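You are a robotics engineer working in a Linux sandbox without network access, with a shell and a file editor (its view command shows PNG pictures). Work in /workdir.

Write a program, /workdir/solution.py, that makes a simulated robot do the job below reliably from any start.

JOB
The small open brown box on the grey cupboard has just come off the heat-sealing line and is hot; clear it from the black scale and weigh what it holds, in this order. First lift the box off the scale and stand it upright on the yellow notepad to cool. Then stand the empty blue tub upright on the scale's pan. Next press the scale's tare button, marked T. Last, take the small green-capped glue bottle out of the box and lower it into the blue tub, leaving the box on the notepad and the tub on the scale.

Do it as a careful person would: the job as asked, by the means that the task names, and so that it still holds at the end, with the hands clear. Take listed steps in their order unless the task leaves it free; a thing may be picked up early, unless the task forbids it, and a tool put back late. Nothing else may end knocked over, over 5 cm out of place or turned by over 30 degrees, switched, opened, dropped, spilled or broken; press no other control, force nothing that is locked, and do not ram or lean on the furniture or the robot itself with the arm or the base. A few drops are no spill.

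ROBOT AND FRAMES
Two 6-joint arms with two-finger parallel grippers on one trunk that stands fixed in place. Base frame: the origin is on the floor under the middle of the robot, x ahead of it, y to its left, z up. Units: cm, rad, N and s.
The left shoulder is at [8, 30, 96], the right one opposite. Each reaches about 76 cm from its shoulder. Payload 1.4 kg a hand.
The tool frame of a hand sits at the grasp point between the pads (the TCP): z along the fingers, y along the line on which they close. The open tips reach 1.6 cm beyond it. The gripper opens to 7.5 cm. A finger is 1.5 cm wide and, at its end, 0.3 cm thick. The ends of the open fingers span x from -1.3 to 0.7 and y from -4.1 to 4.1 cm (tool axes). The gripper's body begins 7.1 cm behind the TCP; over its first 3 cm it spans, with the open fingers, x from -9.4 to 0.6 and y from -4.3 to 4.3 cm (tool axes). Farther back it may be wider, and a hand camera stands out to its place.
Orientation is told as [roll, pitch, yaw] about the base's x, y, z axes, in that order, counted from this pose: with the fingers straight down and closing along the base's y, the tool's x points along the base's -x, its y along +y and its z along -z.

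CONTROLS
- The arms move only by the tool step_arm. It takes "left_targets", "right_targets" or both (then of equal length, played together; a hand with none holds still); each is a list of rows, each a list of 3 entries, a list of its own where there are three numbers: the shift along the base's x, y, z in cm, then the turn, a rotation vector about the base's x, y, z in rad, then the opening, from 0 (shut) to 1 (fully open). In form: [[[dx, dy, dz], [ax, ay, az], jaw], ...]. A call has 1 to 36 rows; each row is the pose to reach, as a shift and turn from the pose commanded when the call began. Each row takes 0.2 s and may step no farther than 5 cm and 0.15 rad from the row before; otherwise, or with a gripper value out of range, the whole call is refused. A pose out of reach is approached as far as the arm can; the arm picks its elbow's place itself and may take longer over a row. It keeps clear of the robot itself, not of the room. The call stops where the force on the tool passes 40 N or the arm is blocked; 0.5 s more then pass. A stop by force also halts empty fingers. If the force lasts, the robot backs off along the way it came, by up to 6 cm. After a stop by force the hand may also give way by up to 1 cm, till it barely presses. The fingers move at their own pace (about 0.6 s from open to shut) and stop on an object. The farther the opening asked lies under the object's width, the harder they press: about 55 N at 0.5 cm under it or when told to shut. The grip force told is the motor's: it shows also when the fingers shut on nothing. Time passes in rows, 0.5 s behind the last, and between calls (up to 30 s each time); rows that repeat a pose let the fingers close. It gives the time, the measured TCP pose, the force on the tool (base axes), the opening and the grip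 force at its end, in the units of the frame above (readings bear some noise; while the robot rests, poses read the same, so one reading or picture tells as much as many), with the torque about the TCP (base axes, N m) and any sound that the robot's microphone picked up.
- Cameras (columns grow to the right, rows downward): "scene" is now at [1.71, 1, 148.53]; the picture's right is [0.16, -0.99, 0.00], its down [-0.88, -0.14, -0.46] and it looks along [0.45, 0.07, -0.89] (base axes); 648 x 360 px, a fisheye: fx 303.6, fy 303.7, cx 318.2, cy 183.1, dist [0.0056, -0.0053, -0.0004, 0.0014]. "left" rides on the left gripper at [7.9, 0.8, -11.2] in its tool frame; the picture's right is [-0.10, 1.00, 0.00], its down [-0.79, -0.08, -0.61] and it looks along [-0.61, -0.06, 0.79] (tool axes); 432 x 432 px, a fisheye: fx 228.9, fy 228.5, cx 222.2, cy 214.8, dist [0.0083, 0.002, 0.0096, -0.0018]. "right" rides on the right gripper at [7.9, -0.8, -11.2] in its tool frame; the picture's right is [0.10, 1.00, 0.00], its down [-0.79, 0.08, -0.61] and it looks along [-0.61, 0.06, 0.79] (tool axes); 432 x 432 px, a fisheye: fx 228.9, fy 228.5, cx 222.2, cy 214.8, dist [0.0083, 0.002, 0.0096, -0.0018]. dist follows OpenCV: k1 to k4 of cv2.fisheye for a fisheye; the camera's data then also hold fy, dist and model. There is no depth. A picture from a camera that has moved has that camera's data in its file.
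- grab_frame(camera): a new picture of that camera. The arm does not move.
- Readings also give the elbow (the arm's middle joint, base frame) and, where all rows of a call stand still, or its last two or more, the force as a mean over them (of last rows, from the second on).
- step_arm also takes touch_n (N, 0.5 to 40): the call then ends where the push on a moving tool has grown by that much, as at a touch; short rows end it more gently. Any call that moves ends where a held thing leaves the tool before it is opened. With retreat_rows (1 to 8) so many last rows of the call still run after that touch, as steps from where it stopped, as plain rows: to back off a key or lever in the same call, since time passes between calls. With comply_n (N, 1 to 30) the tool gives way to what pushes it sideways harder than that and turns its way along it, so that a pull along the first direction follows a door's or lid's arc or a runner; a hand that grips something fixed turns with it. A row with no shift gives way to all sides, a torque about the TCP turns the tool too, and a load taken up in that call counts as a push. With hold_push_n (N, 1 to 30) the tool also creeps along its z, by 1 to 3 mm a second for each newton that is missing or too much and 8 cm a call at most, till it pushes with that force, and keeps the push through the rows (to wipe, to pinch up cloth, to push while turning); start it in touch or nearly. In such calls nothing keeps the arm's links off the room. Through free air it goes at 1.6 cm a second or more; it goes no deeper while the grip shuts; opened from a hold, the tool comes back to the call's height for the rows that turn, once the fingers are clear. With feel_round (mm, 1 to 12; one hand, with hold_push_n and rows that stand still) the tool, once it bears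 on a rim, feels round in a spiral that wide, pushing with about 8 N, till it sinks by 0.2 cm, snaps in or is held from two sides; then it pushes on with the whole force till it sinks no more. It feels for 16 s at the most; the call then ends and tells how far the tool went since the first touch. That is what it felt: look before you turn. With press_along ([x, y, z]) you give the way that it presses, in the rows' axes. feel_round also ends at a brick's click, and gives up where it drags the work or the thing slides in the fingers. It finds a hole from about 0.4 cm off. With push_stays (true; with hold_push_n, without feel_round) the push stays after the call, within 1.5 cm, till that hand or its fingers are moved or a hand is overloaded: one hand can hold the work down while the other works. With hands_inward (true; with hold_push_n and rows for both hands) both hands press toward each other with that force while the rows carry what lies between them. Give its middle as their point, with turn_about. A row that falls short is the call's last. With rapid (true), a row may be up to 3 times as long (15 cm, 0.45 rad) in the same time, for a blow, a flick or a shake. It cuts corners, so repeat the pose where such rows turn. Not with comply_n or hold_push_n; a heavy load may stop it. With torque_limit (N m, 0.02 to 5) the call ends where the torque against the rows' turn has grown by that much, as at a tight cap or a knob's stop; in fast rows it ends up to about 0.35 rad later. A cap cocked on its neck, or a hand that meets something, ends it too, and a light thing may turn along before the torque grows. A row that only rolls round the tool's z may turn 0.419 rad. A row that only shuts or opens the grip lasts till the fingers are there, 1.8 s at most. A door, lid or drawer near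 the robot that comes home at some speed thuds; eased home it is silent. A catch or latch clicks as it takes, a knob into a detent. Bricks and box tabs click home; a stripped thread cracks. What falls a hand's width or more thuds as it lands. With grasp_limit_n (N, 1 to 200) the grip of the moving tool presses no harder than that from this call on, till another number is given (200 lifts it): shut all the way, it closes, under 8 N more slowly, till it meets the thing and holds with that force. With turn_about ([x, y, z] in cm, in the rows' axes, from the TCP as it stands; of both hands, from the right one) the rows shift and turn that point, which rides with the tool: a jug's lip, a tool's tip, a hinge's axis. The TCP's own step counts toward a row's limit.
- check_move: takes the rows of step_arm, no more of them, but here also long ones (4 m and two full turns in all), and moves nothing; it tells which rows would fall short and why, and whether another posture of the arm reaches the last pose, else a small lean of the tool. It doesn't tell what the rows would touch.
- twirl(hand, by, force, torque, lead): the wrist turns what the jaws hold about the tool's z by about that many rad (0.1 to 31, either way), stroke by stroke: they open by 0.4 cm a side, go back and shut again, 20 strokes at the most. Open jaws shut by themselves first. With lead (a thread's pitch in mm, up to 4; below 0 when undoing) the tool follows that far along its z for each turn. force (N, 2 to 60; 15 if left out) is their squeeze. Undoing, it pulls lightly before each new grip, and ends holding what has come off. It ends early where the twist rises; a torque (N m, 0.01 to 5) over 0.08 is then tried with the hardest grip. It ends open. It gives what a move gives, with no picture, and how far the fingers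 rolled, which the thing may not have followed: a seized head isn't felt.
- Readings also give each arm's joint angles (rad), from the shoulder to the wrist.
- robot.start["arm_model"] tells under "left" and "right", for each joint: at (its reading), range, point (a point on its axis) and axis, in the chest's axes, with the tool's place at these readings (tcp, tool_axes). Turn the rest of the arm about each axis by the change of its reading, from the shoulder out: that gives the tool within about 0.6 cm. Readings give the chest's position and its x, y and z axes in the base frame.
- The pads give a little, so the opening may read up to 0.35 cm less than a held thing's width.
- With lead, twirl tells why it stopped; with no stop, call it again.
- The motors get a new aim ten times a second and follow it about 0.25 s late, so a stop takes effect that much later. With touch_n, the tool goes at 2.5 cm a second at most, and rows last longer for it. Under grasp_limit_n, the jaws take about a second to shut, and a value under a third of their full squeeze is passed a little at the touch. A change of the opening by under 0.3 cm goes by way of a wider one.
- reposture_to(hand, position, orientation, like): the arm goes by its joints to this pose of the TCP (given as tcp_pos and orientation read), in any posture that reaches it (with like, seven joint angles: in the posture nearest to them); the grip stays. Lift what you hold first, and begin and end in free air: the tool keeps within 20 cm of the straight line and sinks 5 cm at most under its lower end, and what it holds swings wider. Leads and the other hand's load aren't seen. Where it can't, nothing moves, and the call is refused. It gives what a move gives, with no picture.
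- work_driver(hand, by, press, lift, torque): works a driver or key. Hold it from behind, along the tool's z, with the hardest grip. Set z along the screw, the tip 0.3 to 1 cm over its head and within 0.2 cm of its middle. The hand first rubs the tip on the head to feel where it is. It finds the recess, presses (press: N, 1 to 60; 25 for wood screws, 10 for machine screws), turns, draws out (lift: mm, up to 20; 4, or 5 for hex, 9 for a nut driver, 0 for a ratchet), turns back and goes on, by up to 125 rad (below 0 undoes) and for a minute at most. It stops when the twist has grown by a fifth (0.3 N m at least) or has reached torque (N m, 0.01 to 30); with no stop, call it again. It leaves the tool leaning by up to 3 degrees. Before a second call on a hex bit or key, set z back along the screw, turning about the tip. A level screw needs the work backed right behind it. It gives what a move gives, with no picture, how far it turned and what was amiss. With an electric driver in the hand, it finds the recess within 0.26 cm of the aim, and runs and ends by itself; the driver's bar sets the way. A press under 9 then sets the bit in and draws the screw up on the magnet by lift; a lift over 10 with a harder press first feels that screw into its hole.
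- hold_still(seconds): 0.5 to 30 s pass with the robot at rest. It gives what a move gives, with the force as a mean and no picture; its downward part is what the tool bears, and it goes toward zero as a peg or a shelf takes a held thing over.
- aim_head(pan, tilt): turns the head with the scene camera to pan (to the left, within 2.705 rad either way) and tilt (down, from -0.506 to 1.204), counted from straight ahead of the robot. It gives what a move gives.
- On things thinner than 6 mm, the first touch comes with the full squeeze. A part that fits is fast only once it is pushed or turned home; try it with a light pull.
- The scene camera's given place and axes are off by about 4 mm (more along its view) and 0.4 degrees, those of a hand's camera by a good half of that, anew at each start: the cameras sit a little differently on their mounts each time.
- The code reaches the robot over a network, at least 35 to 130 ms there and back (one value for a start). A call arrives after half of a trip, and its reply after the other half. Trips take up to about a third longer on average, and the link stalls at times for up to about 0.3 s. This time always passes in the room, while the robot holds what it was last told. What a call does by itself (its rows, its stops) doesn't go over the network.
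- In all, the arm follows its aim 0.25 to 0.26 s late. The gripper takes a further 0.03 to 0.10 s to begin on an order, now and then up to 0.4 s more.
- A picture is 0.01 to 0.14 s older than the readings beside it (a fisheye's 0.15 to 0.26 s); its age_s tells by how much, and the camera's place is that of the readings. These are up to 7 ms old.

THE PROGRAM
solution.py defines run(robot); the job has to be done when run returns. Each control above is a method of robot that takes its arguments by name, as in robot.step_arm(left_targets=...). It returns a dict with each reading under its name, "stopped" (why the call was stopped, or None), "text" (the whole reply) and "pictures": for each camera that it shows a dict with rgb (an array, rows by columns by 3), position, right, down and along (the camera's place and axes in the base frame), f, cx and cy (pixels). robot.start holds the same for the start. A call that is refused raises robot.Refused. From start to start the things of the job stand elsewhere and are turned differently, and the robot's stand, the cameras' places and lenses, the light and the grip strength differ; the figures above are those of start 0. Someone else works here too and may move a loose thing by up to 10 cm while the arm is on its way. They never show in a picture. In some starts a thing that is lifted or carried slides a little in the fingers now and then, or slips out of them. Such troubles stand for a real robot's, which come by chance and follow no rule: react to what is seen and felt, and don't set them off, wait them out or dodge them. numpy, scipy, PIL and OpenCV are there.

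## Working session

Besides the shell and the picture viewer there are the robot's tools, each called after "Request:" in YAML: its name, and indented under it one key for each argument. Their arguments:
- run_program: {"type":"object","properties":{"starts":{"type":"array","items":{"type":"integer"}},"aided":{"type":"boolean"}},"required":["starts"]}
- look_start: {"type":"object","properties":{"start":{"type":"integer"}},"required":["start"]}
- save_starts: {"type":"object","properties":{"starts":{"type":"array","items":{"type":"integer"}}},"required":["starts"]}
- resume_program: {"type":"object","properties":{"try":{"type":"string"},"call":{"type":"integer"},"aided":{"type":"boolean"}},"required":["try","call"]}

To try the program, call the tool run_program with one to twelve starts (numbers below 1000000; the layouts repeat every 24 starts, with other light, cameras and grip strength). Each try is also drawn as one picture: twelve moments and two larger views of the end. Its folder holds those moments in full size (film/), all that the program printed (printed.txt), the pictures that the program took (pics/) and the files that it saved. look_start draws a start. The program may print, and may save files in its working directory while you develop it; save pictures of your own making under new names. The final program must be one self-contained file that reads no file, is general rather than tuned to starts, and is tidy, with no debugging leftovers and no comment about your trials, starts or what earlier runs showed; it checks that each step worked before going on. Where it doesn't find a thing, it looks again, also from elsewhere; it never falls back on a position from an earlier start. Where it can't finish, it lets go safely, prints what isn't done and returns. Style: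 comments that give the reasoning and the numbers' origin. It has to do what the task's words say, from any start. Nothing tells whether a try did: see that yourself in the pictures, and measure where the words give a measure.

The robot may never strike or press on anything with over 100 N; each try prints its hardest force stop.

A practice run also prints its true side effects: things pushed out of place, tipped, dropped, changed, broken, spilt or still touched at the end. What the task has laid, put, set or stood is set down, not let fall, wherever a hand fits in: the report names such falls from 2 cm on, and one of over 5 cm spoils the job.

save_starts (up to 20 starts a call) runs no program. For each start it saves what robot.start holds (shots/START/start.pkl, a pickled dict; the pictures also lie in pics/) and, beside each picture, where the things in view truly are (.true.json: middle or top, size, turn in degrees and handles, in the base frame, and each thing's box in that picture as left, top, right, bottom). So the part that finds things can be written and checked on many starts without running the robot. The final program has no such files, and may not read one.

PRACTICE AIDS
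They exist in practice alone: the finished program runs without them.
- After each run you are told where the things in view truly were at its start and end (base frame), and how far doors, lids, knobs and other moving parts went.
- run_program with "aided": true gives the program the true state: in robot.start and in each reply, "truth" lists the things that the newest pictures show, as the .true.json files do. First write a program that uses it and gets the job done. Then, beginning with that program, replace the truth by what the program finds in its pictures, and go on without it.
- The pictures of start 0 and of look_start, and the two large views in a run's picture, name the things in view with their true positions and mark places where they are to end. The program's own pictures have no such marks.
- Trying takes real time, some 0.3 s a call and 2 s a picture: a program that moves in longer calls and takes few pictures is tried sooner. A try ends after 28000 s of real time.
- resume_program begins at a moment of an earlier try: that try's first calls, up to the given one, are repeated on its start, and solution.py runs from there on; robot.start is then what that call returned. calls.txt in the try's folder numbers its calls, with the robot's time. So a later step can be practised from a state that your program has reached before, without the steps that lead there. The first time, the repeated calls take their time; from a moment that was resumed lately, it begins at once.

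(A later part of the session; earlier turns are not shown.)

```bash
cd /workdir; cat src/a_geom* src/b_things* src/c_vision*
```

```text
import itertools
from collections import namedtuple

import cv2
import numpy as np
from scipy.spatial import ConvexHull
from scipy.spatial.transform import Rotation

rad = np.radians
UP = np.array([0.0, 0.0, 1.0])


# ------------------------------------------------------------------ geometry

def pose(place=(0, 0, 0), axes=np.eye(3)):
    """4 x 4 pose(s) from place(s) and rotation matrices."""
    place, axes = np.asarray(place, float), np.asarray(axes, float)
    out = np.zeros(np.broadcast_shapes(place.shape[:-1], axes.shape[:-2]) + (4, 4))
    out[..., :3, :3], out[..., :3, 3], out[..., 3, 3] = axes, place, 1.0
    return out


def turn(vector):
    vector = np.asarray(vector, float)
    return Rotation.from_rotvec(vector.reshape(-1, 3)).as_matrix().reshape(vector.shape + (3,))


def turn_of(axes):
    return Rotation.from_matrix(axes).as_rotvec()


def standing(x, y, z, yaw=0.0):
    """Pose(s) of an upright thing."""
    x, y, z, yaw = np.broadcast_arrays(x, y, z, yaw)
    return pose(np.stack([x, y, z], -1), turn(yaw[..., None] * UP))


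def put(at, points):
    """Points of a thing's own frame as they lie with the thing at the pose(s)."""
    return points @ np.swapaxes(at[..., :3, :3], -1, -2) + at[..., None, :3, 3]


def shifted(at, by):
    out = at.copy()
    out[..., :3, 3] += by
    return out


def nudged(at, change):
    """The pose shifted by change[:3] and turned about its own origin by change[3:]."""
    return pose(at[:3, 3] + change[:3], turn(change[3:]) @ at[:3, :3])


def change_between(old, new):
    return np.r_[new[:3, 3] - old[:3, 3], turn_of(new[:3, :3] @ old[:3, :3].T)]


def yaw_of(at):
    return np.arctan2(at[..., 1, 0], at[..., 0, 0])


def lean_of(at):
    return np.arccos(np.clip(at[2, 2], -1, 1))


def unit(v):
    return v / np.maximum(np.linalg.norm(v, axis=-1, keepdims=True), 1e-9)


inv, norm = np.linalg.inv, np.linalg.norm


def ring(length, width, corner, z, middle=(0, 0)):
    """Outline of a level rectangle with rounded corners."""
    points = []
    for quarter, (sx, sy) in enumerate([(1, 1), (-1, 1), (-1, -1), (1, -1)]):
        for a in (quarter + np.linspace(0, 1, 6 if corner else 1)) * np.pi / 2:
            points.append([middle[0] + sx * (length / 2 - corner) + corner * np.cos(a),
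                           middle[1] + sy * (width / 2 - corner) + corner * np.sin(a), z])
    return np.unique(np.round(points, 6), axis=0)


def disc(diameter, z, middle=(0, 0)):
    return ring(diameter, diameter, diameter / 2, z, middle)


def block(x, y, z):
    return np.array([[a, b, c] for a in x for b in y for c in z], float)


class Solid:
    """The convex hull of some points: for outlines, hiding and clearances."""

    def __init__(self, *points):
        hull = ConvexHull(np.vstack(points))
        self.corners = hull.points[hull.vertices]
        self.faces = hull.equations
        self.planes = np.unique(np.round(self.faces, 5), axis=0)
        edges = [(i, j, np.delete(hull.simplices[i], k))
                 for i, near in enumerate(hull.neighbors) for k, j in enumerate(near) if i < j]
        self.sides = np.array([e[:2] for e in edges])
        self.ends = hull.points[np.array([e[2] for e in edges])]

    def gap(self, points):
        """Distance from the solid (a little short off its edges), negative inside."""
        return (points @ self.planes[:, :3].T + self.planes[:, 3]).max(-1)

    def crossings(self, eye, points, margin=0.0):
        """For the lines from the eye to the points: at what share each enters and leaves each plane."""
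        start = self.planes[:, :3] @ eye + self.planes[:, 3] - margin
        rate = (points - eye) @ self.planes[:, :3].T
        cut = -start / np.where(np.abs(rate) < 1e-9, 1e-9, rate)
        return np.where(rate < 0, cut, 0), np.where(rate >= 0, cut, 1)

    def hides(self, eye, points, margin):
        """Which lines of sight from the eye to the points cross the solid grown by margin."""
        enter, leave = self.crossings(eye, points, margin)
        return (enter.max(1) < np.minimum(leave.min(1), 1)) & (self.gap(eye) > margin)

    def normals_seen(self, eye, points):
        return self.planes[self.crossings(eye, points)[0].argmax(1), :3]

    def outline(self, eye, step):
        """Points of the silhouette, step rad apart as the eye sees them, and their outward ways."""
        facing = self.faces[:, :3] @ eye + self.faces[:, 3] > 0
        a, b = np.swapaxes(self.ends[facing[self.sides[:, 0]] != facing[self.sides[:, 1]]], 0, 1)
        if not len(a):
            return np.zeros((0, 3)), np.zeros((0, 3))
        out = unit(np.cross(a - eye, b - eye))
        out *= np.sign(((a - self.corners.mean(0)) * out).sum(1))[:, None]
        arcs = norm(unit(a - eye) - unit(b - eye), axis=1)
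        marks = np.arange(step / 2, arcs.sum(), step)
        edge = np.searchsorted(np.cumsum(arcs), marks)
        share = ((np.cumsum(arcs)[edge] - marks) / arcs[edge])[:, None]
        return a[edge] * share + b[edge] * (1 - share), out[edge]


# ------------------------------------------------------------------ the things
# Shapes in cm, measured on the things themselves. Each frame sits in the middle of the
# thing's foot, with x along its long side.

TABLE = 82.0                                # the cupboard's top above the floor
# Open containers: rim (length, width), foot, height, corner radius, wall and floor thickness.
Container = namedtuple("Container", "rim foot height corner wall floor pinch")
BOX = Container(np.array([13.0, 8.2]), np.array([13.0, 8.2]), 12.2, 0.0, 0.3, 0.3, 2.9)
TUB = Container(np.array([12.9, 7.7]), np.array([11.25, 6.42]), 8.8, 1.0, 0.5, 0.4, 3.8)
CONTAINERS = {"box": BOX, "tub": TUB}
PAD_SIZE = (29.7, 21.0, 0.8)
SCALE_SIZE = (22.0, 17.0, 1.8)              # x leads from the display to the pan
PAN_MIDDLE, PAN_SIZE = 1.8, (14.0, 14.6)
BUTTON = np.array([-8.6, -5.5, 2.1])        # top of the T key
DISPLAY = np.array([-8.7, 0.0, 1.9])
DISPLAY_SIZE = (2.5, 6.05)
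BOTTLE_HEIGHT, BOTTLE_WIDTH, SHOULDER, CAP_HEIGHT, CAP_WIDTH = 11.0, 3.2, 7.0, 2.2, 2.7

SHAPES = {
    "box": Solid(ring(*BOX.foot, 0, 0), ring(*BOX.rim, 0, BOX.height)),
    "tub": Solid(ring(10.35, 5.5, 0.3, 0), ring(*TUB.foot + 0.1, 0.8, 0.5),
                 ring(*TUB.rim, TUB.corner, TUB.height)),
    "pad": Solid(ring(*PAD_SIZE[:2], 0, 0), ring(*PAD_SIZE[:2], 0, PAD_SIZE[2])),
    "scale": Solid(ring(*SCALE_SIZE[:2], 2.0, 1.4), ring(*SCALE_SIZE[:2], 2.0, SCALE_SIZE[2])),
    "display": Solid(*(ring(*DISPLAY_SIZE, 0, DISPLAY[2] - d, DISPLAY) for d in (0, 0.02))),
    "bottle": Solid(disc(BOTTLE_WIDTH, 0), disc(BOTTLE_WIDTH, BOTTLE_HEIGHT - CAP_HEIGHT - 0.6),
                    disc(CAP_WIDTH, BOTTLE_HEIGHT)),
    "cap": Solid(disc(CAP_WIDTH, BOTTLE_HEIGHT - CAP_HEIGHT), disc(CAP_WIDTH, BOTTLE_HEIGHT)),
    "flask": Solid(disc(BOTTLE_WIDTH - 0.6, 0), disc(BOTTLE_WIDTH, 0.3), disc(BOTTLE_WIDTH, SHOULDER + 0.1)),
}
PARTS = {"scale": ("scale", "display"), "pad": ("pad",), "box": ("box",), "tub": ("tub",), "bottle": ("cap", "flask")}


def walls_of(c):
    rims = [block([-l / 2, l / 2], [-w / 2, w / 2], [z]) for (l, w), z in ((c.foot, 0), (c.rim, c.height))]
    return [Solid(*(rim[[a, b]] * shrink for rim in rims for shrink in (1, [0.96, 0.96, 1])))
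            for a, b in ((0, 1), (1, 3), (3, 2), (2, 0))]


TIPS = {"left tip": 1, "right tip": -1}
SHAPES.update({name: Solid(np.vstack([block([0.7], [0, 0.24], [1.42]), block([-0.5], [0, 0.24], [1.5]),
                                      block([0.7, -3.15], [0, 0.89], [-2])]) * [1, side, 1]) for name, side in TIPS.items()})
SCREENS = {name: walls_of(CONTAINERS[name]) if name in CONTAINERS else [solid] for name, solid in SHAPES.items()}


def outside(points, size, corner=0.0):
    """Level distance of points from a rounded rectangle about the origin, negative inside."""
    over = np.abs(points[..., :2]) - (np.asarray(size) / 2 - corner)
    return norm(np.maximum(over, 0), axis=-1) + np.minimum(over.max(-1), 0) - corner


def gap_to(name, points):
    """Distance of points, given in a thing's frame, from the thing; containers are hollow."""
    z = points[..., 2]
    if name in CONTAINERS:
        c = CONTAINERS[name]
        size = c.foot + (c.rim - c.foot) * np.clip(z / c.height, 0, 1)[..., None]
        aside = outside(points, size, c.corner)
        aside = np.where(z < c.floor - 0.2, aside, np.abs(aside + c.wall / 2) - c.wall / 2)
        above = np.maximum(z - c.height, -z)
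    elif name == "bottle":
        width = np.where(z > BOTTLE_HEIGHT - CAP_HEIGHT, CAP_WIDTH, BOTTLE_WIDTH)
        aside, above = norm(points[..., :2], axis=-1) - width / 2, np.maximum(z - BOTTLE_HEIGHT, -z)
    else:
        size = PAD_SIZE if name == "pad" else SCALE_SIZE
        aside, above = outside(points, size[:2]), z - size[2]
    return np.hypot(np.maximum(aside, 0), np.maximum(above, 0)) + np.minimum(np.maximum(aside, above), 0)


def along_edges(corners, edges, step):
    return np.vstack([np.linspace(corners[a], corners[b], int(norm(corners[a] - corners[b]) / step) + 2)
                      for a, b in edges])


def skin(name):
    """Points all over a thing that can be carried, to test where it fits."""
    if name == "bottle":
        return np.vstack([disc(BOTTLE_WIDTH, z)[::2] for z in np.arange(0, BOTTLE_HEIGHT + 0.1, 1.0)])
    c = CONTAINERS[name]
    loops = [block([-l / 2, l / 2], [-w / 2, w / 2], [z])
             for z in np.linspace(0, c.height, 5) for l, w in [c.foot + (c.rim - c.foot) * z / c.height]]
    return np.vstack([along_edges(loop, [(0, 1), (1, 3), (3, 2), (2, 0)], 1.5) for loop in loops])


SKINS = {name: skin(name) for name in ("box", "tub", "bottle")}
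FEET = {name: points[points[:, 2] == 0] for name, points in SKINS.items()}


# ------------------------------------------------------------------ seeing

class Body:
    """A pose that pictures may correct, counted from a parent body if it has one.

    spread tells how far it may be off. A tail leads from the point that it turns about to its frame.
    """

    def __init__(self, at, spread=(0,) * 6, parent=None, tail=np.eye(4)):
        self.at, self.prior, self.parent, self.tail = at, at, parent, tail
        self.spread = np.array(spread, float)

    def world(self):
        return (self.parent.world() @ self.at if self.parent else self.at) @ self.tail


class View:
    """One fisheye picture, split into the things' colours."""

    def __init__(self, picture, body):
        self.picture, self.body = picture, body
        self.rgb = picture["rgb"].astype(np.float32)
        self.height, self.width = self.rgb.shape[:2]

    def pixels(self, points):
        at = self.body.world()
        local = (points - at[:3, 3]) @ at[:3, :3]
        off = np.maximum(np.hypot(local[..., 0], local[..., 1]), 1e-9)
        angle = np.arctan2(off, local[..., 2])
        scale = angle * self.stretch(np.minimum(angle, 1.3)) / off
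        p = self.picture
        return np.stack([p["cx"] + p["f"] * scale * local[..., 0],
                         p["cy"] + p["fy"] * scale * local[..., 1]], -1)

    def stretch(self, angle):
        return 1 + sum(k * angle ** (2 * i + 2) for i, k in enumerate(self.picture["dist"]))

    def rays(self, pixels):
        p = self.picture
        flat = (np.asarray(pixels, float) - [p["cx"], p["cy"]]) / [p["f"], p["fy"]]
        size = norm(flat, axis=-1, keepdims=True)
        angle = size / self.stretch(size / self.stretch(size))
        local = np.concatenate([unit(flat) * np.sin(angle), np.cos(angle)], -1)
        return local @ self.body.world()[:3, :3].T

    def eye(self):
        return self.body.world()[:3, 3]

    def on_level(self, pixels, z):
        """Where the pixels' rays meet the height z."""
        rays = self.rays(pixels)
        return self.eye() + rays * (z - self.eye()[2]) / np.minimum(rays[..., 2:], -1e-3)

    def shows(self, pixels, border=3):
        """Inside the frame and the lens's circle, which ends about 1.08 rad off the axis."""
        p = self.picture
        inside = (pixels >= border).all(-1) & (pixels < np.array([self.width, self.height]) - border).all(-1)
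        return inside & (norm(pixels - [p["cx"], p["cy"]], axis=-1) < 1.04 * p["f"] - border)

    @staticmethod
    def sample(image, pixels):
        maps = pixels.astype(np.float32)
        return cv2.remap(image, maps if maps.ndim == 3 else maps[None], None, cv2.INTER_LINEAR)[
            slice(None) if maps.ndim == 3 else 0]

    def split_colours(self, grey):
        """Colours are told as multiples of the cupboard's grey, which takes out light and cast."""
        spots = self.pixels(block(np.arange(54, 88, 1.0), np.arange(-35, 50, 1.0), [TABLE]))
        seen = self.sample(self.rgb, spots)[self.shows(spots)]
        seen = seen[(seen.min(1) > 0.62 * seen.max(1)) & (seen.min(1) > 45) & (seen[:, 2] > 0.85 * seen[:, 0])]
        self.grey = np.median(seen, 0) if len(seen) > 60 else grey
        r, g, b = np.moveaxis(cv2.GaussianBlur(self.rgb, (0, 0), 0.6) / self.grey, -1, 0)
        yellow = (b < 0.8 * g) & (g > 0.85 * r) & (g < 1.15 * r) & (r > 0.45)
        red = (g < 0.5 * r) & (b < 0.55 * r) & (r > 0.4) & (b > 0.7 * g)
        # The notepad's paper and its red binding blend to a brown seam, which is closed.
        pad = cv2.morphologyEx((yellow | red).astype(np.uint8), cv2.MORPH_CLOSE, np.ones((5, 5))) > 0
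        brown = (b < 0.62 * r - 0.01) & (g < 0.88 * r) & (g > 0.5 * r) & (b < 0.85 * g) & ~pad
        masks = {
            "box": brown,
            "tub": (b > 1.6 * g + 0.04) & (b > 1.6 * r + 0.04),
            "pad": pad,
            "cap": (g > 1.4 * r + 0.03) & (g > 1.02 * b),
            "flask": g > 1.06 * b + 0.02,           # brown glass and a cream label with a green band
            "scale": (np.maximum(np.maximum(r, g), b) < 0.62) & (b > 0.55 * r) & (b < 1.6 * g + 0.04),
            "display": cv2.morphologyEx(((g > 0.55) & (g > 0.97 * b)).astype(np.uint8), cv2.MORPH_CLOSE, np.ones((3, 3))),
        }
        self.masks = {name: mask.astype(np.float32) for name, mask in masks.items()}
        solid = cv2.erode(self.masks["box"] + self.masks["tub"], np.ones((4, 4)))
        self.masks["cover"] = cv2.dilate(solid, np.ones((8, 8)))


def outline_in(view, name, body, screens, margin):
    """The unhidden outline: points of the body's frame, their pixels and outward ways there."""
    at, eye = body.world(), view.eye()
    solid, own_eye, pixel = SHAPES[name], put(inv(at), eye[None])[0], 1 / view.picture["f"]
    points, out = solid.outline(own_eye, 2.5 * pixel)
    if not len(points):
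        return points, points[:, :2], points[:, :2]
    world = put(at, points)
    pixels = view.pixels(world)
    ways = unit(view.pixels(world + 0.02 * out @ at[:3, :3].T) - pixels)
    keep = view.shows(pixels)
    if name == "scale":                     # its near edges melt into the shadow under the plate
        keep &= out[:, 2] > -0.1
    if name in ("scale", "pad"):            # a container may stand on them before it is found
        keep &= view.sample(view.masks["cover"], pixels) == 0
    if name == "flask":                     # its shape is cut off at the shoulder
        keep &= points[:, 2] < SHOULDER
    if name in TIPS:                        # a fingertip's shape is cut off toward the hand
        keep &= points[:, 2] > -1.5
    else:
        # A face seen at under 14 degrees (the glossy scale: 21) mirrors the room and loses its colour.
        sight = points - own_eye
        normals = solid.normals_seen(own_eye, points - 1.5 * pixel * norm(sight, axis=1)[:, None] * out)
        opening = (normals[:, 2] > 0.9) & (name in CONTAINERS)
        keep &= opening | (-(normals * unit(sight)).sum(1) > (0.36 if name == "scale" else 0.24))
    for other, screen, vague in screens:
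        if screen is not body and keep.any():
            # The flask has no outline before box or notepad either, which are as warm in colour.
            depth = 5 if name == "flask" and other in SCREENS["box"] + SCREENS["pad"] else 1
            local = put(inv(screen.world()), np.vstack([eye, eye + depth * (world[keep] - eye)]))
            keep[keep] = ~other.hides(local[0], local[1:], margin + vague * (view.body.parent is None))
    return points[keep], pixels[keep], ways[keep]


def find_edges(view, name, pixels, ways, reach):
    """How far along each way the thing's colour ends (px), and whether it does within reach."""
    steps = np.arange(-reach - 5, reach + 5.01, 0.5)
    line = pixels[:, None] + ways[:, None] * steps[None, :, None]
    total = np.cumsum(view.sample(view.masks[name], line), 1)
    drop = (2 * total[:, 9:-10] - total[:, 3:-16] - total[:, 15:-4]) / 6
    drop *= view.shows(line[:, 9:-10], 2)
    best = 9 + np.argmax(drop - 0.3 * np.abs(steps[9:-10]) / reach, 1)
    rows = np.arange(len(pixels))[:, None]
    found = drop[rows[:, 0], best - 9] > 0.55
    # The colour mask is blurred; the edge itself lies where the colour changes fastest.
    colours = view.sample(view.rgb, line)[rows, best[:, None] + np.arange(-6, 8)]
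    contrast = colours[:, :3].mean(1) - colours[:, -3:].mean(1)
    slope = np.maximum(-np.diff((colours * contrast[:, None]).sum(2), axis=1), 0)[:, 2:-2] ** 2 + 1e-6
    return steps[best] + 0.25 + (slope * np.arange(-2, 2.1, 0.5)).sum(1) / slope.sum(1), found


def fit(sights, bodies, screens, reaches=(12, 9, 6, 4, 3, 3)):
    """Moves the bodies, within their spreads, until the outlines lie on the pictures' edges.

    sights lists (view, shape name, body). Returns for each sight the number of outline points in
    view and the share of them that lie on an edge.
    """
    free = [(body, k) for body in bodies for k in range(6) if body.spread[k]]
    spreads = np.array([body.spread[k] for body, k in free])
    for reach in reaches:
        matches, scores = [], []
        for view, name, body in sights:
            points, pixels, ways = outline_in(view, name, body, screens, 0.15 + 0.03 * reach)
            if len(points) < 4:
                scores.append((0, 0.0))
                continue
            offsets, found = find_edges(view, name, pixels, ways, reach)
            scores.append((len(points), np.mean(found & (np.abs(offsets) < 1.5))))
            matches.append((view, body, points[found], (pixels + ways * offsets[:, None])[found], ways[found]))

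        def misses():
            return np.concatenate([np.zeros(0)] + [
                ((view.pixels(put(body.world(), points)) - edges) * ways).sum(1)
                for view, body, points, edges, ways in matches])

        for _ in range(2):
            now, slopes = misses(), []
            for body, k in free:
                kept, body.at = body.at, nudged(body.at, 1e-4 * np.eye(6)[k])
                slopes.append((misses() - now) / 1e-4)
                body.at = kept
            slopes = np.array(slopes).T * spreads
            # Neighbouring points share their errors, so each counts as if 1.5 px uncertain.
            weights = 1 / (1 + (now / (0.3 * reach)) ** 2) ** 2 / 1.5 ** 2
            strayed = np.array([change_between(body.prior, body.at)[k] for body, k in free]) / spreads
            steps = spreads * np.linalg.solve(slopes.T @ (slopes * weights[:, None]) + np.eye(len(free)),
                                              -slopes.T @ (weights * now) - strayed)
            for body in bodies:
                change = np.zeros(6)
                change[[k for b, k in free if b is body]] = [s for s, (b, k) in zip(steps, free) if b is body]
                body.at = nudged(body.at, change)
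    return scores
```

```bash
cd /workdir; cat src/d_arm.py src/e_plan.py
```

```text
# ------------------------------------------------------------------ the arms
# Lengths from robot.start["arm_model"]: the arm swings about x = 6, y = +-30, and its shoulder lies
# 2 cm farther out at z = 96. The wrist's three axes: pitch, 7.4 cm on a sideways bend, and roll.

UPPER_ARM, FOREARM, FOREARM_SET = 26.4, 25.22, 0.24
WRIST_DROP, WRIST_IN_TOOL = 7.4, np.array([-4.4, 0.0, -16.63])
SPAN_PLANNED, SPAN_MOST = 51.0, 51.35       # shoulder to wrist; the straight arm has 51.6
FULL_GAP = 7.5
STRAIGHT_DOWN = np.diag([-1.0, 1.0, -1.0])

# A finger is a wedge with a straight lower edge (tool x = 0.7), here with its inner face at y = 0.
FINGER = np.vstack([block([0.7, -0.7], [0, 0.3], [1.5]), block([0.7, -7.0], [0, 2.4], [-5.4]),
                    block([0.7, -9.4], [0, 2.4], [-7.1])])
FINGERTIP = np.array([0.5, 0, 1.55])       # lowest point of the shut fingers when they lean
FINGER_POINTS = along_edges(FINGER, [(0, 2)] + [(k, k + 4) for k in range(8)], 0.4)
PALM = block([0.7, -9.4], [-5, 5], [-7.1, -10])
MOTOR = block([-1.2, -7.6], [-3.2, 3.2], [-10, -20])
CAMERA = block([5.8, 8.8], [-2, 2], [-10, -13])
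BODY_POINTS = np.vstack([along_edges(part, [(a, a ^ bit) for a in range(8) for bit in (1, 2, 4) if a & bit], 1.5)
                         for part in (PALM, MOTOR, CAMERA)] + [np.linspace([-2, 0, -11.5], [6, 0, -11.5], 8)])
HAND_SOLIDS = [Solid(PALM), Solid(MOTOR), Solid(block([-2, 9], [-1.5, 1.5], [-10, -13]))]
FINGER_SOLIDS = {side: Solid(FINGER * [1, side, 1]) for side in (1, -1)}


def hand_points(gap):
    finger = FINGER_POINTS + [0, gap / 2, 0]
    return np.vstack([finger, finger * [1, -1, 1], BODY_POINTS])


def leaning(pitch, yaw):
    """Tool axes with level jaws, the fingers raised by pitch from straight down toward yaw."""
    pitch, yaw = np.broadcast_arrays(pitch, yaw)
    return turn(yaw[..., None] * UP) @ turn(pitch[..., None] * [0, -1.0, 0]) @ STRAIGHT_DOWN


def between(a, b, share):
    return nudged(a, share * change_between(a, b))


def dense(path, step=1.0):
    """The poses on the straight ways through path, at most step cm or step / 15 rad apart."""
    out = [path[0]]
    for a, b in zip(path, path[1:]):
        change = change_between(a, b)
        count = int(max(norm(change[:3]), 15 * norm(change[3:])) / step) + 1
        out += [between(a, b, (k + 1) / count) for k in range(count)]
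    return np.array(out)


class Arm:
    """One arm. Poses are true ones: the motors' reading times the error that the camera found."""

    def __init__(self, name):
        self.name, self.side = name, 1 if name == "left" else -1
        self.error, self.doubt, self.mount = np.eye(4), np.array(HAND_UNKNOWN), np.eye(4)
        self.read, self.gap, self.jaw = np.eye(4), FULL_GAP, FULL_GAP
        self.elbow, self.aimed = np.zeros(3), np.eye(4)

    def note(self, reply):
        axes = Rotation.from_euler("xyz", reply[self.name + "_orientation"]).as_matrix()
        self.read = pose(reply[self.name + "_tcp_pos"], axes @ STRAIGHT_DOWN)
        self.gap = reply[self.name + "_finger_gap"]
        self.elbow = np.array(reply[self.name + "_elbow"])

    def at(self):
        return self.read @ self.error

    def lag(self):
        """How far the tool is from its aim, as a shift and a turn."""
        return change_between(self.aimed, self.read)

    def posture(self, tools):
        """For tool poses: the span, the wrist's place and its pitch, bend and roll angles."""
        tools = tools @ inv(self.error)
        x, z = tools[..., :3, 0], tools[..., :3, 2]
        wrist = tools[..., :3, 3] + tools[..., :3, :3] @ WRIST_IN_TOOL
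        level = (wrist - [6.0, 30.0 * self.side, 0]) * [1, 1, 0]
        out = unit(level)
        pitch = np.arctan2((z * out).sum(-1), -z[..., 2])
        bend = np.arcsin(np.clip(np.cross(out, z)[..., 2], -1, 1))
        sin, cos = np.sin(pitch)[..., None], np.cos(pitch)[..., None]
        unrolled = -cos * out - sin * UP
        roll = np.arctan2((np.cross(unrolled, x) * z).sum(-1), (unrolled * x).sum(-1))
        joint = wrist - WRIST_DROP * (sin * out - cos * UP)
        far, high = norm(level, axis=-1) - 2 - WRIST_DROP * sin[..., 0], joint[..., 2] - 96
        span = np.hypot(far, high)
        under = np.arccos(np.clip((span ** 2 + FOREARM ** 2 - UPPER_ARM ** 2) / (2 * span * FOREARM), -1, 1))
        forearm = np.arctan2(high, far) - under
        return span, joint, np.pi / 2 - pitch + forearm - FOREARM_SET, bend, roll

    def strain(self, tools, longest=SPAN_PLANNED):
        """A price for tool poses: it grows as the arm straightens, and is endless out of reach."""
        span, _, flex, bend, roll = self.posture(tools)
        # The wrist's joints end at 1.54, 1.54 and 2.06 rad.
        fine = (span < longest) & (span > 14) & (np.abs(flex) < 1.45) & (np.abs(bend) < 1.25) & (np.abs(roll) < 1.95)
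        price = 0.15 * np.maximum(span - 47, 0) ** 2 + 12 * np.maximum(span - 50.4, 0) + 0.4 * bend ** 2
        return np.where(fine, price, np.inf)

    def screens(self, hand):
        """The parts of this arm that can hide things, with the hand at the given body."""
        joint = self.posture(self.at())[1]
        wrist = put(self.at(), WRIST_IN_TOOL[None])[0]
        stout, still = block(*[[-3.8, 3.8]] * 3), Body(np.eye(4))
        links = [([8, 30 * self.side, 96], self.elbow), (self.elbow, joint), (joint, wrist)]
        return ([(Solid(stout + a, stout + b), still, 1.5) for a, b in links]
                + [(solid, hand, 1.5) for solid in HAND_SOLIDS]
                + [(solid, Body(pose([0, side * self.gap / 2, 0]), parent=hand), 0.5)
                   for side, solid in FINGER_SOLIDS.items()])


# ------------------------------------------------------------------ planning
# A world is a dict of the things' poses. A grip is the tool's pose in the thing's frame.

ROOM = 0.4                  # least planned distance of the hand from anything; looks are good to 0.2
WAY_ROOM = 3.3              # and what hand and load should keep from things on a level stretch
RELAY_PRICE = 6.0           # setting a thing down on the way, against the prices of strain
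Way = namedtuple("Way", "price poses")
Grips = namedtuple("Grips", "poses gaps prices")
Move = namedtuple("Move", "price arm grip gap goal")


def clearance(world, points, skip=()):
    """Least distance of each set of points from the cupboard's top and the things."""
    least = points[..., 2].min(-1) - TABLE
    for name, at in world.items():
        if name not in skip:
            least = np.minimum(least, gap_to(name, put(inv(at), points)).min(-1))
    return least


def margin_on(support, support_at, name, at):
    """How far a thing's foot stays inside the notepad or the scale's pan."""
    feet = put(inv(support_at) @ at, FEET[name])
    if support == "scale":
        return -outside(feet - [PAN_MIDDLE, 0, 0], PAN_SIZE).max(-1)
    return -outside(feet, PAD_SIZE[:2]).max(-1)


def holder_of(world, at):
    """The container that the bottle's foot is in at this pose, if any."""
    for name in CONTAINERS.keys() & world.keys():
        c, local = CONTAINERS[name], (inv(world[name]) @ at)[:3, 3]
        if outside(local, c.rim) < 0 and -2.5 < local[2] < c.height:
            return name
    return None


def wall_grips(name):
    """Pinches of a container's wall from above, the fingers leaning along the wall.

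    Box and tub are wider than the jaws. The flatter the fingers lie, the farther the arm reaches,
    but the less deep the inner one gets behind the wall that it has to pass over.
    """
    c, found = CONTAINERS[name], []
    points = np.vstack([hand_points(c.pinch), hand_points(c.wall + 2 * ROOM + 0.1)])
    for axis in (0, 1):
        slant = np.arctan((c.rim[axis] - c.foot[axis]) / 2 / c.height)
        for out in (np.eye(3)[axis], -np.eye(3)[axis]):
            up = UP * np.cos(slant) + out * np.sin(slant)
            rim = out * (c.rim[axis] - c.wall) / 2 + UP * c.height
            for ahead in (np.cross(out, UP), np.cross(UP, out)):
                for pitch in rad(np.arange(40, 81, 4)):
                    z = ahead * np.sin(pitch) - up * np.cos(pitch)
                    x = -ahead * np.cos(pitch) - up * np.sin(pitch)
                    for along in np.arange(0.5, 2.2 - c.rim[1 - axis] / 2, -1.0):
                        depths = np.arange(2.0, -0.3, -0.2)
                        grips = pose(rim + ahead * along - up * depths[:, None], np.array([x, np.cross(z, x), z]).T)
                        free = gap_to(name, put(grips, points)).min(-1) > ROOM
                        if free.any():
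                            k = np.argmax(free)
                            lever = np.hypot(along, c.rim[axis] / 2)
                            shallow = 0.9 * (2.0 - depths[k]) ** 2 + 8 * max(0.6 - depths[k], 0)
                            found.append((grips[k], c.pinch, shallow + 0.15 * lever))
    return Grips(*map(np.array, zip(*found)))


def cap_grips(world):
    """Grips of the standing bottle's cap, each with the bite and opening that leave most room."""
    pitch, yaw = [a.ravel() for a in np.meshgrid(rad(np.arange(44, 73, 4)), rad(np.arange(0, 360, 10)))]
    axes = leaning(pitch, yaw)
    axes = axes[(axes[:, :, 2] @ world["bottle"][:3, :3].T)[:, 0] > -0.05]
    best = Grips(np.zeros((len(axes), 4, 4)), np.zeros(len(axes)), np.full(len(axes), np.inf))
    for bite in (1.9, 1.6, 1.3, 1.05):
        # The fingers' lower edge crosses the cap's axis that far down, 1 cm short of the tips.
        grips = pose(UP * (BOTTLE_HEIGHT - bite) - axes @ [0.7, 0, 0.5], axes)
        for gap in (3.4, 3.8, 4.2, 5.0):
            room = clearance(world, put(world["bottle"] @ grips, hand_points(gap)), ("bottle",))
            room = np.minimum(room, (gap - CAP_WIDTH) / 2)
            prices = np.where(room > 0.15, 4 * np.maximum(0.9 - room, 0) ** 2 + 3 * (1.9 - bite) ** 2, np.inf)
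            better = prices < best.prices
            best.poses[better], best.gaps[better], best.prices[better] = grips[better], gap, prices[better]
    return only(best, np.isfinite(best.prices))


def only(grips, which):
    return Grips(*(part[which] for part in grips))


WALL_GRIPS = {name: wall_grips(name) for name in CONTAINERS}


def free_grips(world, name):
    """The grips of a thing for which its surroundings leave room."""
    if name == "bottle":
        return cap_grips(world)
    grips = WALL_GRIPS[name]
    room = clearance(world, put(world[name] @ grips.poses, hand_points(CONTAINERS[name].pinch)), (name,))
    return only(grips._replace(prices=grips.prices + 2 * np.maximum(0.9 - room, 0)), room > ROOM)


def way_out(arm, at, grips, holder=None, share=1.0):
    """Tool poses with the thing lifted that share of the way free of where it stands.

    holder is (name, pose) of the container that it stands in. Rising costs reach, so the bottle is
    also drawn back as far as the walls allow and, if that is not enough, tipped toward the arm.
    """
    if holder is None:
        return shifted(at @ grips, 2.0 * share * UP)
    c, frame = CONTAINERS[holder[0]], holder[1]
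    foot, tools = (inv(frame) @ at)[..., :3, 3], inv(frame) @ at @ grips
    back = -unit(tools[..., :3, 2] * [1, 1, 0])
    room = c.foot / 2 - c.wall - BOTTLE_WIDTH / 2 - 1.2 - foot[..., :2] * np.sign(back[..., :2])
    way = np.clip((room / np.maximum(np.abs(back[..., :2]), 1e-6)).min(-1), 0, 3.2)
    shift = back * way[..., None] + UP * (c.height + 1.4 - foot[..., 2:])
    # Each degree of tipping shortens the span by about 0.45 cm.
    tip = rad(np.clip((arm.posture(frame @ shifted(tools, shift))[0] - 48.5) / 0.45, 0, 26))
    pivot = (foot + share * shift) * [1, 1, 0] + UP * c.height
    axes = turn(np.cross(UP, back) * share * tip[..., None])
    return frame @ pose(pivot, axes) @ shifted(tools, share * shift - pivot)


def visit_prices(arm, places, grips, holder=None):
    """[place, grip]: the strain of standing a thing there, or of taking it from there."""
    at = places[:, None]
    if holder:
        holder = (holder[0], np.broadcast_to(holder[1], places.shape)[:, None])
    return np.maximum(arm.strain(at @ grips), arm.strain(way_out(arm, at, grips, holder)))


def spread_over(at, xs, ys, z, yaws):
    x, y, yaw = [a.ravel() for a in np.meshgrid(xs, ys, yaws)]
    return standing(*at[:3, 3], yaw_of(at)) @ standing(x, y, z, yaw)


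TURNS = rad(np.arange(0, 360, 10))
HALF_TURN = standing(0, 0, 0, np.pi)


def in_tub(tub):
    """Places for the bottle along the tub's middle line, and their prices."""
    places = spread_over(tub, [0, -1.4, 1.4, -2.7, 2.7], [0], TUB.floor, TURNS)
    return places, 0.12 * norm(places[:, :2, 3] - tub[:2, 3], axis=1) ** 2


def on_pan(scale):
    return spread_over(scale, [PAN_MIDDLE], [0], SCALE_SIZE[2], TURNS[:18])


def on_pad(pad, least):
    """Places for the box on the notepad, with their margins to its edge."""
    places = spread_over(pad, np.arange(-12, 12.1, 1.2), np.arange(-7.2, 7.3, 1.2), PAD_SIZE[2], TURNS[:18])
    margins = margin_on("pad", pad, "box", places)
    return places[margins > least], margins[margins > least]


def bottle_prices(arms, world, boxes, tubs):
    """[box, tub]: what the bottle's move would cost with box and tub standing so."""
    inside = inv(world["box"]) @ world["bottle"]
    if holder_of(world, world["bottle"]) != "box" or lean_of(inside) > rad(8):
        return np.zeros((len(boxes), len(tubs)))
    # The grips face along the box's +x, so each box is looked at from its nearer end.
    box = standing(0, 0, TABLE)
    grips = cap_grips({"box": box, "bottle": box @ pose([0, 0, BOX.floor])})
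    boxes = np.where(boxes[:, :1, :1] < 0, boxes @ HALF_TURN, boxes)
    best, take, give = np.inf, np.inf, np.inf
    for arm in arms:
        taking = grips.prices + visit_prices(arm, shifted(boxes, BOX.floor * UP), grips.poses, ("box", boxes))
        giving = np.array([(visit_prices(arm, places, grips.poses, ("tub", tub)) + prices[:, None]).min(0)
                           for tub in tubs for places, prices in [in_tub(tub)]])
        best = np.minimum(best, (taking[:, None] + giving[None]).min(2))
        take, give = np.minimum(take, taking.min(1)), np.minimum(give, giving.min(1))
    return np.minimum(best, take[:, None] + np.minimum(give, 5.0) + RELAY_PRICE)


def goals_for(arms, world, name):
    """Where a thing may end, with prices that take the later steps into account."""
    if name == "bottle":
        return in_tub(world["tub"])
    if name == "tub":
        places = on_pan(world["scale"])
        prices = (np.minimum(bottle_prices(arms, world, world["box"][None], places)[0], 20)
                  + np.maximum(1.3 - margin_on("scale", world["scale"], name, places), 0))
    else:
        places, margins = on_pad(world["pad"], 1.0)
        prices = (0.25 * np.maximum(4.0 - margins, 0) ** 2
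                  + 0.1 * norm(places[:, :2, 3] - world["pad"][:2, 3], axis=1)
                  + np.minimum(bottle_prices(arms, world, places, on_pan(world["scale"])[::3]).min(1), 30))
    return np.vstack([places, places @ HALF_TURN]), np.tile(prices, 2)


def bare_spots(world, name, yaws, room):
    """Places on the cupboard between scale and notepad, well back from its front edge."""
    scale, pad = world["scale"][:3, 3], world["pad"][:3, 3]
    xs, ys = scale[0] + np.arange(-8, 12, 2.0), np.arange(min(pad[1], scale[1]) - 6, max(pad[1], scale[1]) + 16, 2.0)
    places = spread_over(standing(0, 0, TABLE), xs, ys, 0, yaws)
    feet = put(places, FEET[name]) + 0.3 * UP
    free = np.all([gap_to(other, put(inv(at), feet * [1, 1, 0] + UP * at[2, 3])).min(-1) > room
                   for other, at in world.items() if other not in (name, "bottle")], axis=0)
    return places[free & (feet[..., 0].min(1) > scale[0] - SCALE_SIZE[0] / 2)]


def relays_for(arms, world, name, goals):
    """Places where a thing can wait for a new grip, priced by the move that is left from there."""
    if name == "bottle":
        on_paper = spread_over(world["pad"], np.arange(-12, 12.1, 2.0), np.arange(-8, 8.1, 2.0), PAD_SIZE[2], [0])
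        places = np.vstack([bare_spots(world, name, [0], 2.5), pose(on_paper[:, :3, 3])])
        others = {other: world[other] for other in CONTAINERS}
        room = clearance(others, put(shifted(places, 6 * UP), FEET[name]))
        # Should it topple, it had better not do so near the cupboard's front edge.
        front = np.maximum(world["scale"][0, 3] - 3 - places[:, 0, 3], 0)
        keep = (room > 4) & (front < 7)
        places, extra = places[keep], (0.25 * np.maximum(7 - room, 0) + 0.15 * front)[keep]
        grips, holder = cap_grips({"bottle": standing(0, 0, TABLE)}), ("tub", world["tub"])
    else:
        places = bare_spots(world, name, TURNS[:18], 1.5)
        extra = np.full(len(places), 2.0)
        if name == "box":
            # A hot box waits where it is anyway, or on the paper, rather than on the bare top.
            turned = spread_over(world["scale"], PAN_MIDDLE + np.array([-1.0, 0]), [-1.5, 0, 1.5], SCALE_SIZE[2], TURNS[:18])
            turned = turned[margin_on("scale", world["scale"], name, turned) > -1.0]
            on_paper, margins = on_pad(world["pad"], -2.0)
            places = np.vstack([places, turned, on_paper])
            extra = np.r_[extra + 2, np.zeros(len(turned)), 0.3 * np.maximum(1.5 - margins, 0) ** 2]
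        grips, holder = only(WALL_GRIPS[name], WALL_GRIPS[name].prices < 2.0), None
    onward = np.full(len(places), np.inf)
    worth = np.argsort(goals[1])[:600]
    for arm in arms:
        rest = grips.prices + (visit_prices(arm, goals[0][worth], grips.poses, holder) + goals[1][worth, None]).min(0)
        usable = np.isfinite(rest)
        if usable.any() and len(places):
            onward = np.minimum(onward, (visit_prices(arm, places, grips.poses[usable]) + rest[usable]).min(1))
    prices = onward + extra + RELAY_PRICE
    places, prices = places[np.isfinite(prices)], prices[np.isfinite(prices)]
    yaws = TURNS if name == "bottle" else TURNS[::18]
    return (places[:, None] @ standing(0, 0, 0, yaws)).reshape(-1, 4, 4), np.repeat(prices, len(yaws))


def holder_at(world, name, at):
    holder = holder_of(world, at) if name == "bottle" else None
    return holder and (holder, world[holder])


def support_of(world, name, at):
    """The thing that something would stand in or on, or None for the bare cupboard."""
    under = [other for other, size in (("pad", PAD_SIZE), ("scale", SCALE_SIZE))
             if outside((inv(world[other]) @ at)[:3, 3], size[:2]) < 0]
    return (holder_at(world, name, at) or under or [None])[0]


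def homeward(arm, at):
    return unit(([6, 30 * arm.side, 0] - at[:3, 3]) * [1, 1, 0])


def free_way(arm, world, start, end, gap, load=np.zeros((0, 3)), skip=()):
    """The best arch in reach from start to end, or None.

    A moving arm sags by up to 2 cm, so level stretches that leave less than WAY_ROOM are dear,
    while rising and sinking beside a thing is not. Drawing in toward the shoulder buys height.
    """
    points = np.vstack([hand_points(gap)[::3], load[::2]])
    least = min(0.6, *(clearance(world, put(np.array([start, end]), points), skip) - 0.15))

    def length(a, b):
        return 0.03 * norm((a - b)[:3, 3])

    def price(a, b):
        path = dense([a, b], 1.5)
        if not np.isfinite(arm.strain(path[1:], SPAN_MOST)).all():
            return np.inf
        spots = put(path, points)
        room, level = clearance(world, spots, skip), norm(np.diff(spots[..., :2], axis=0), axis=-1).max(1)
        tight = np.maximum(WAY_ROOM - (room[1:] + room[:-1]) / 2, 0)
        return 0.1 * tight ** 2 @ level + length(a, b) if room.min() > least else np.inf

    steps = sorted({(rise, draw) for rise in (0, 1.5, 3, 5, 8, 12) for draw in (0, 0.4 * rise, 0.4 * rise + 6)})
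    ups, downs = ([shifted(at, rise * UP + draw * homeward(arm, at)) for rise, draw in steps] for at in (start, end))
    legs = np.add.outer([0] + [price(start, up) for up in ups[1:]], [price(down, end) for down in downs])
    bounds, best = legs + [[length(up, down) for down in downs] for up in ups], Way(np.inf, None)
    for i, k in zip(*np.unravel_index(np.argsort(bounds, axis=None), bounds.shape)):
        if bounds[i, k] >= best.price:
            break
        way = Way(legs[i, k] + price(ups[i], downs[k]), [ups[i]] * bool(i) + [downs[k]] * bool(k) + [end])
        best = way if way.price < best.price else best
    return best if best.poses else None


def riders(world, name):
    """A thing and what it holds."""
    return (name, "bottle") if "bottle" in world and holder_of(world, world["bottle"]) == name else (name,)


def carrying_way(arm, world, name, start, grip, goal):
    """From the tool pose start to just over the goal, with the thing in hand."""
    skip = riders(world, name)
    if clearance(world, put(goal @ grip, hand_points(4.0)), skip) < 0.2:
        return None
    end = way_out(arm, goal, grip, holder_at(world, name, goal))
    return free_way(arm, world, start, end, 3.0, put(inv(grip), SKINS[name]), skip)


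def plan_move(arms, world, name, takers, grip=None):
    """The cheapest move of a thing toward its goal by one of the takers; grip is given once it is held."""
    goals, held = goals_for(arms, world, name), grip is not None
    start, source = world[name], holder_at(world, name, world[name])
    grips = Grips(grip[None], np.zeros(1), np.zeros(1)) if held else free_grips(world, name)
    best = Move(np.inf, None, None, None, None)

    def try_places(places, prices, holder=None):
        nonlocal best
        for arm in takers:
            taking = grips.prices + (0 if held else visit_prices(arm, start[None], grips.poses, source)[0])
            usable = only(grips._replace(prices=taking), np.isfinite(taking))
            if not len(usable.poses) or not len(places):
                continue
            totals, found = usable.prices + prices[:, None] + visit_prices(arm, places, usable.poses, holder), 0
            for k in np.argsort(totals.min(1))[:16]:
                g = np.argmin(totals[k])
                if totals[k, g] >= best.price or found == 3:
                    break
                lifted = start @ grip if held else way_out(arm, start, usable.poses[g], source)
                way = carrying_way(arm, world, name, lifted, usable.poses[g], places[k])
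                found += bool(way)
                if way and totals[k, g] + way.price < best.price:
                    best = Move(totals[k, g] + way.price, arm, usable.poses[g], usable.gaps[g], places[k])

    try_places(*goals, ("tub", world["tub"]) if name == "bottle" else None)
    if best.price > goals[1].min() + RELAY_PRICE:
        try_places(*relays_for(arms, world, name, goals))
    return best if best.arm else None


def plan_press(arms, world):
    """The arm, and its tool's pose in the scale's frame, for a steep fingertip on the T key."""
    pitch, yaw = [a.ravel() for a in np.meshgrid(rad(np.arange(20, 61, 5)), rad(np.arange(-60, 61, 10)))]
    axes = leaning(pitch, yaw)
    grips = pose(BUTTON - axes @ FINGERTIP, axes)
    tools = world["scale"] @ grips
    room = clearance(world, put(tools, hand_points(0.0)), ("scale",))
    prices = np.array([arm.strain(shifted(tools, 3 * UP)) for arm in arms])
    prices += (pitch - rad(30)) ** 2 + 0.3 * yaw ** 2 + np.maximum(3 - room, 0) ** 2
    side, k = np.unravel_index(np.argmin(prices), prices.shape)
    return arms[side], grips[k]
```

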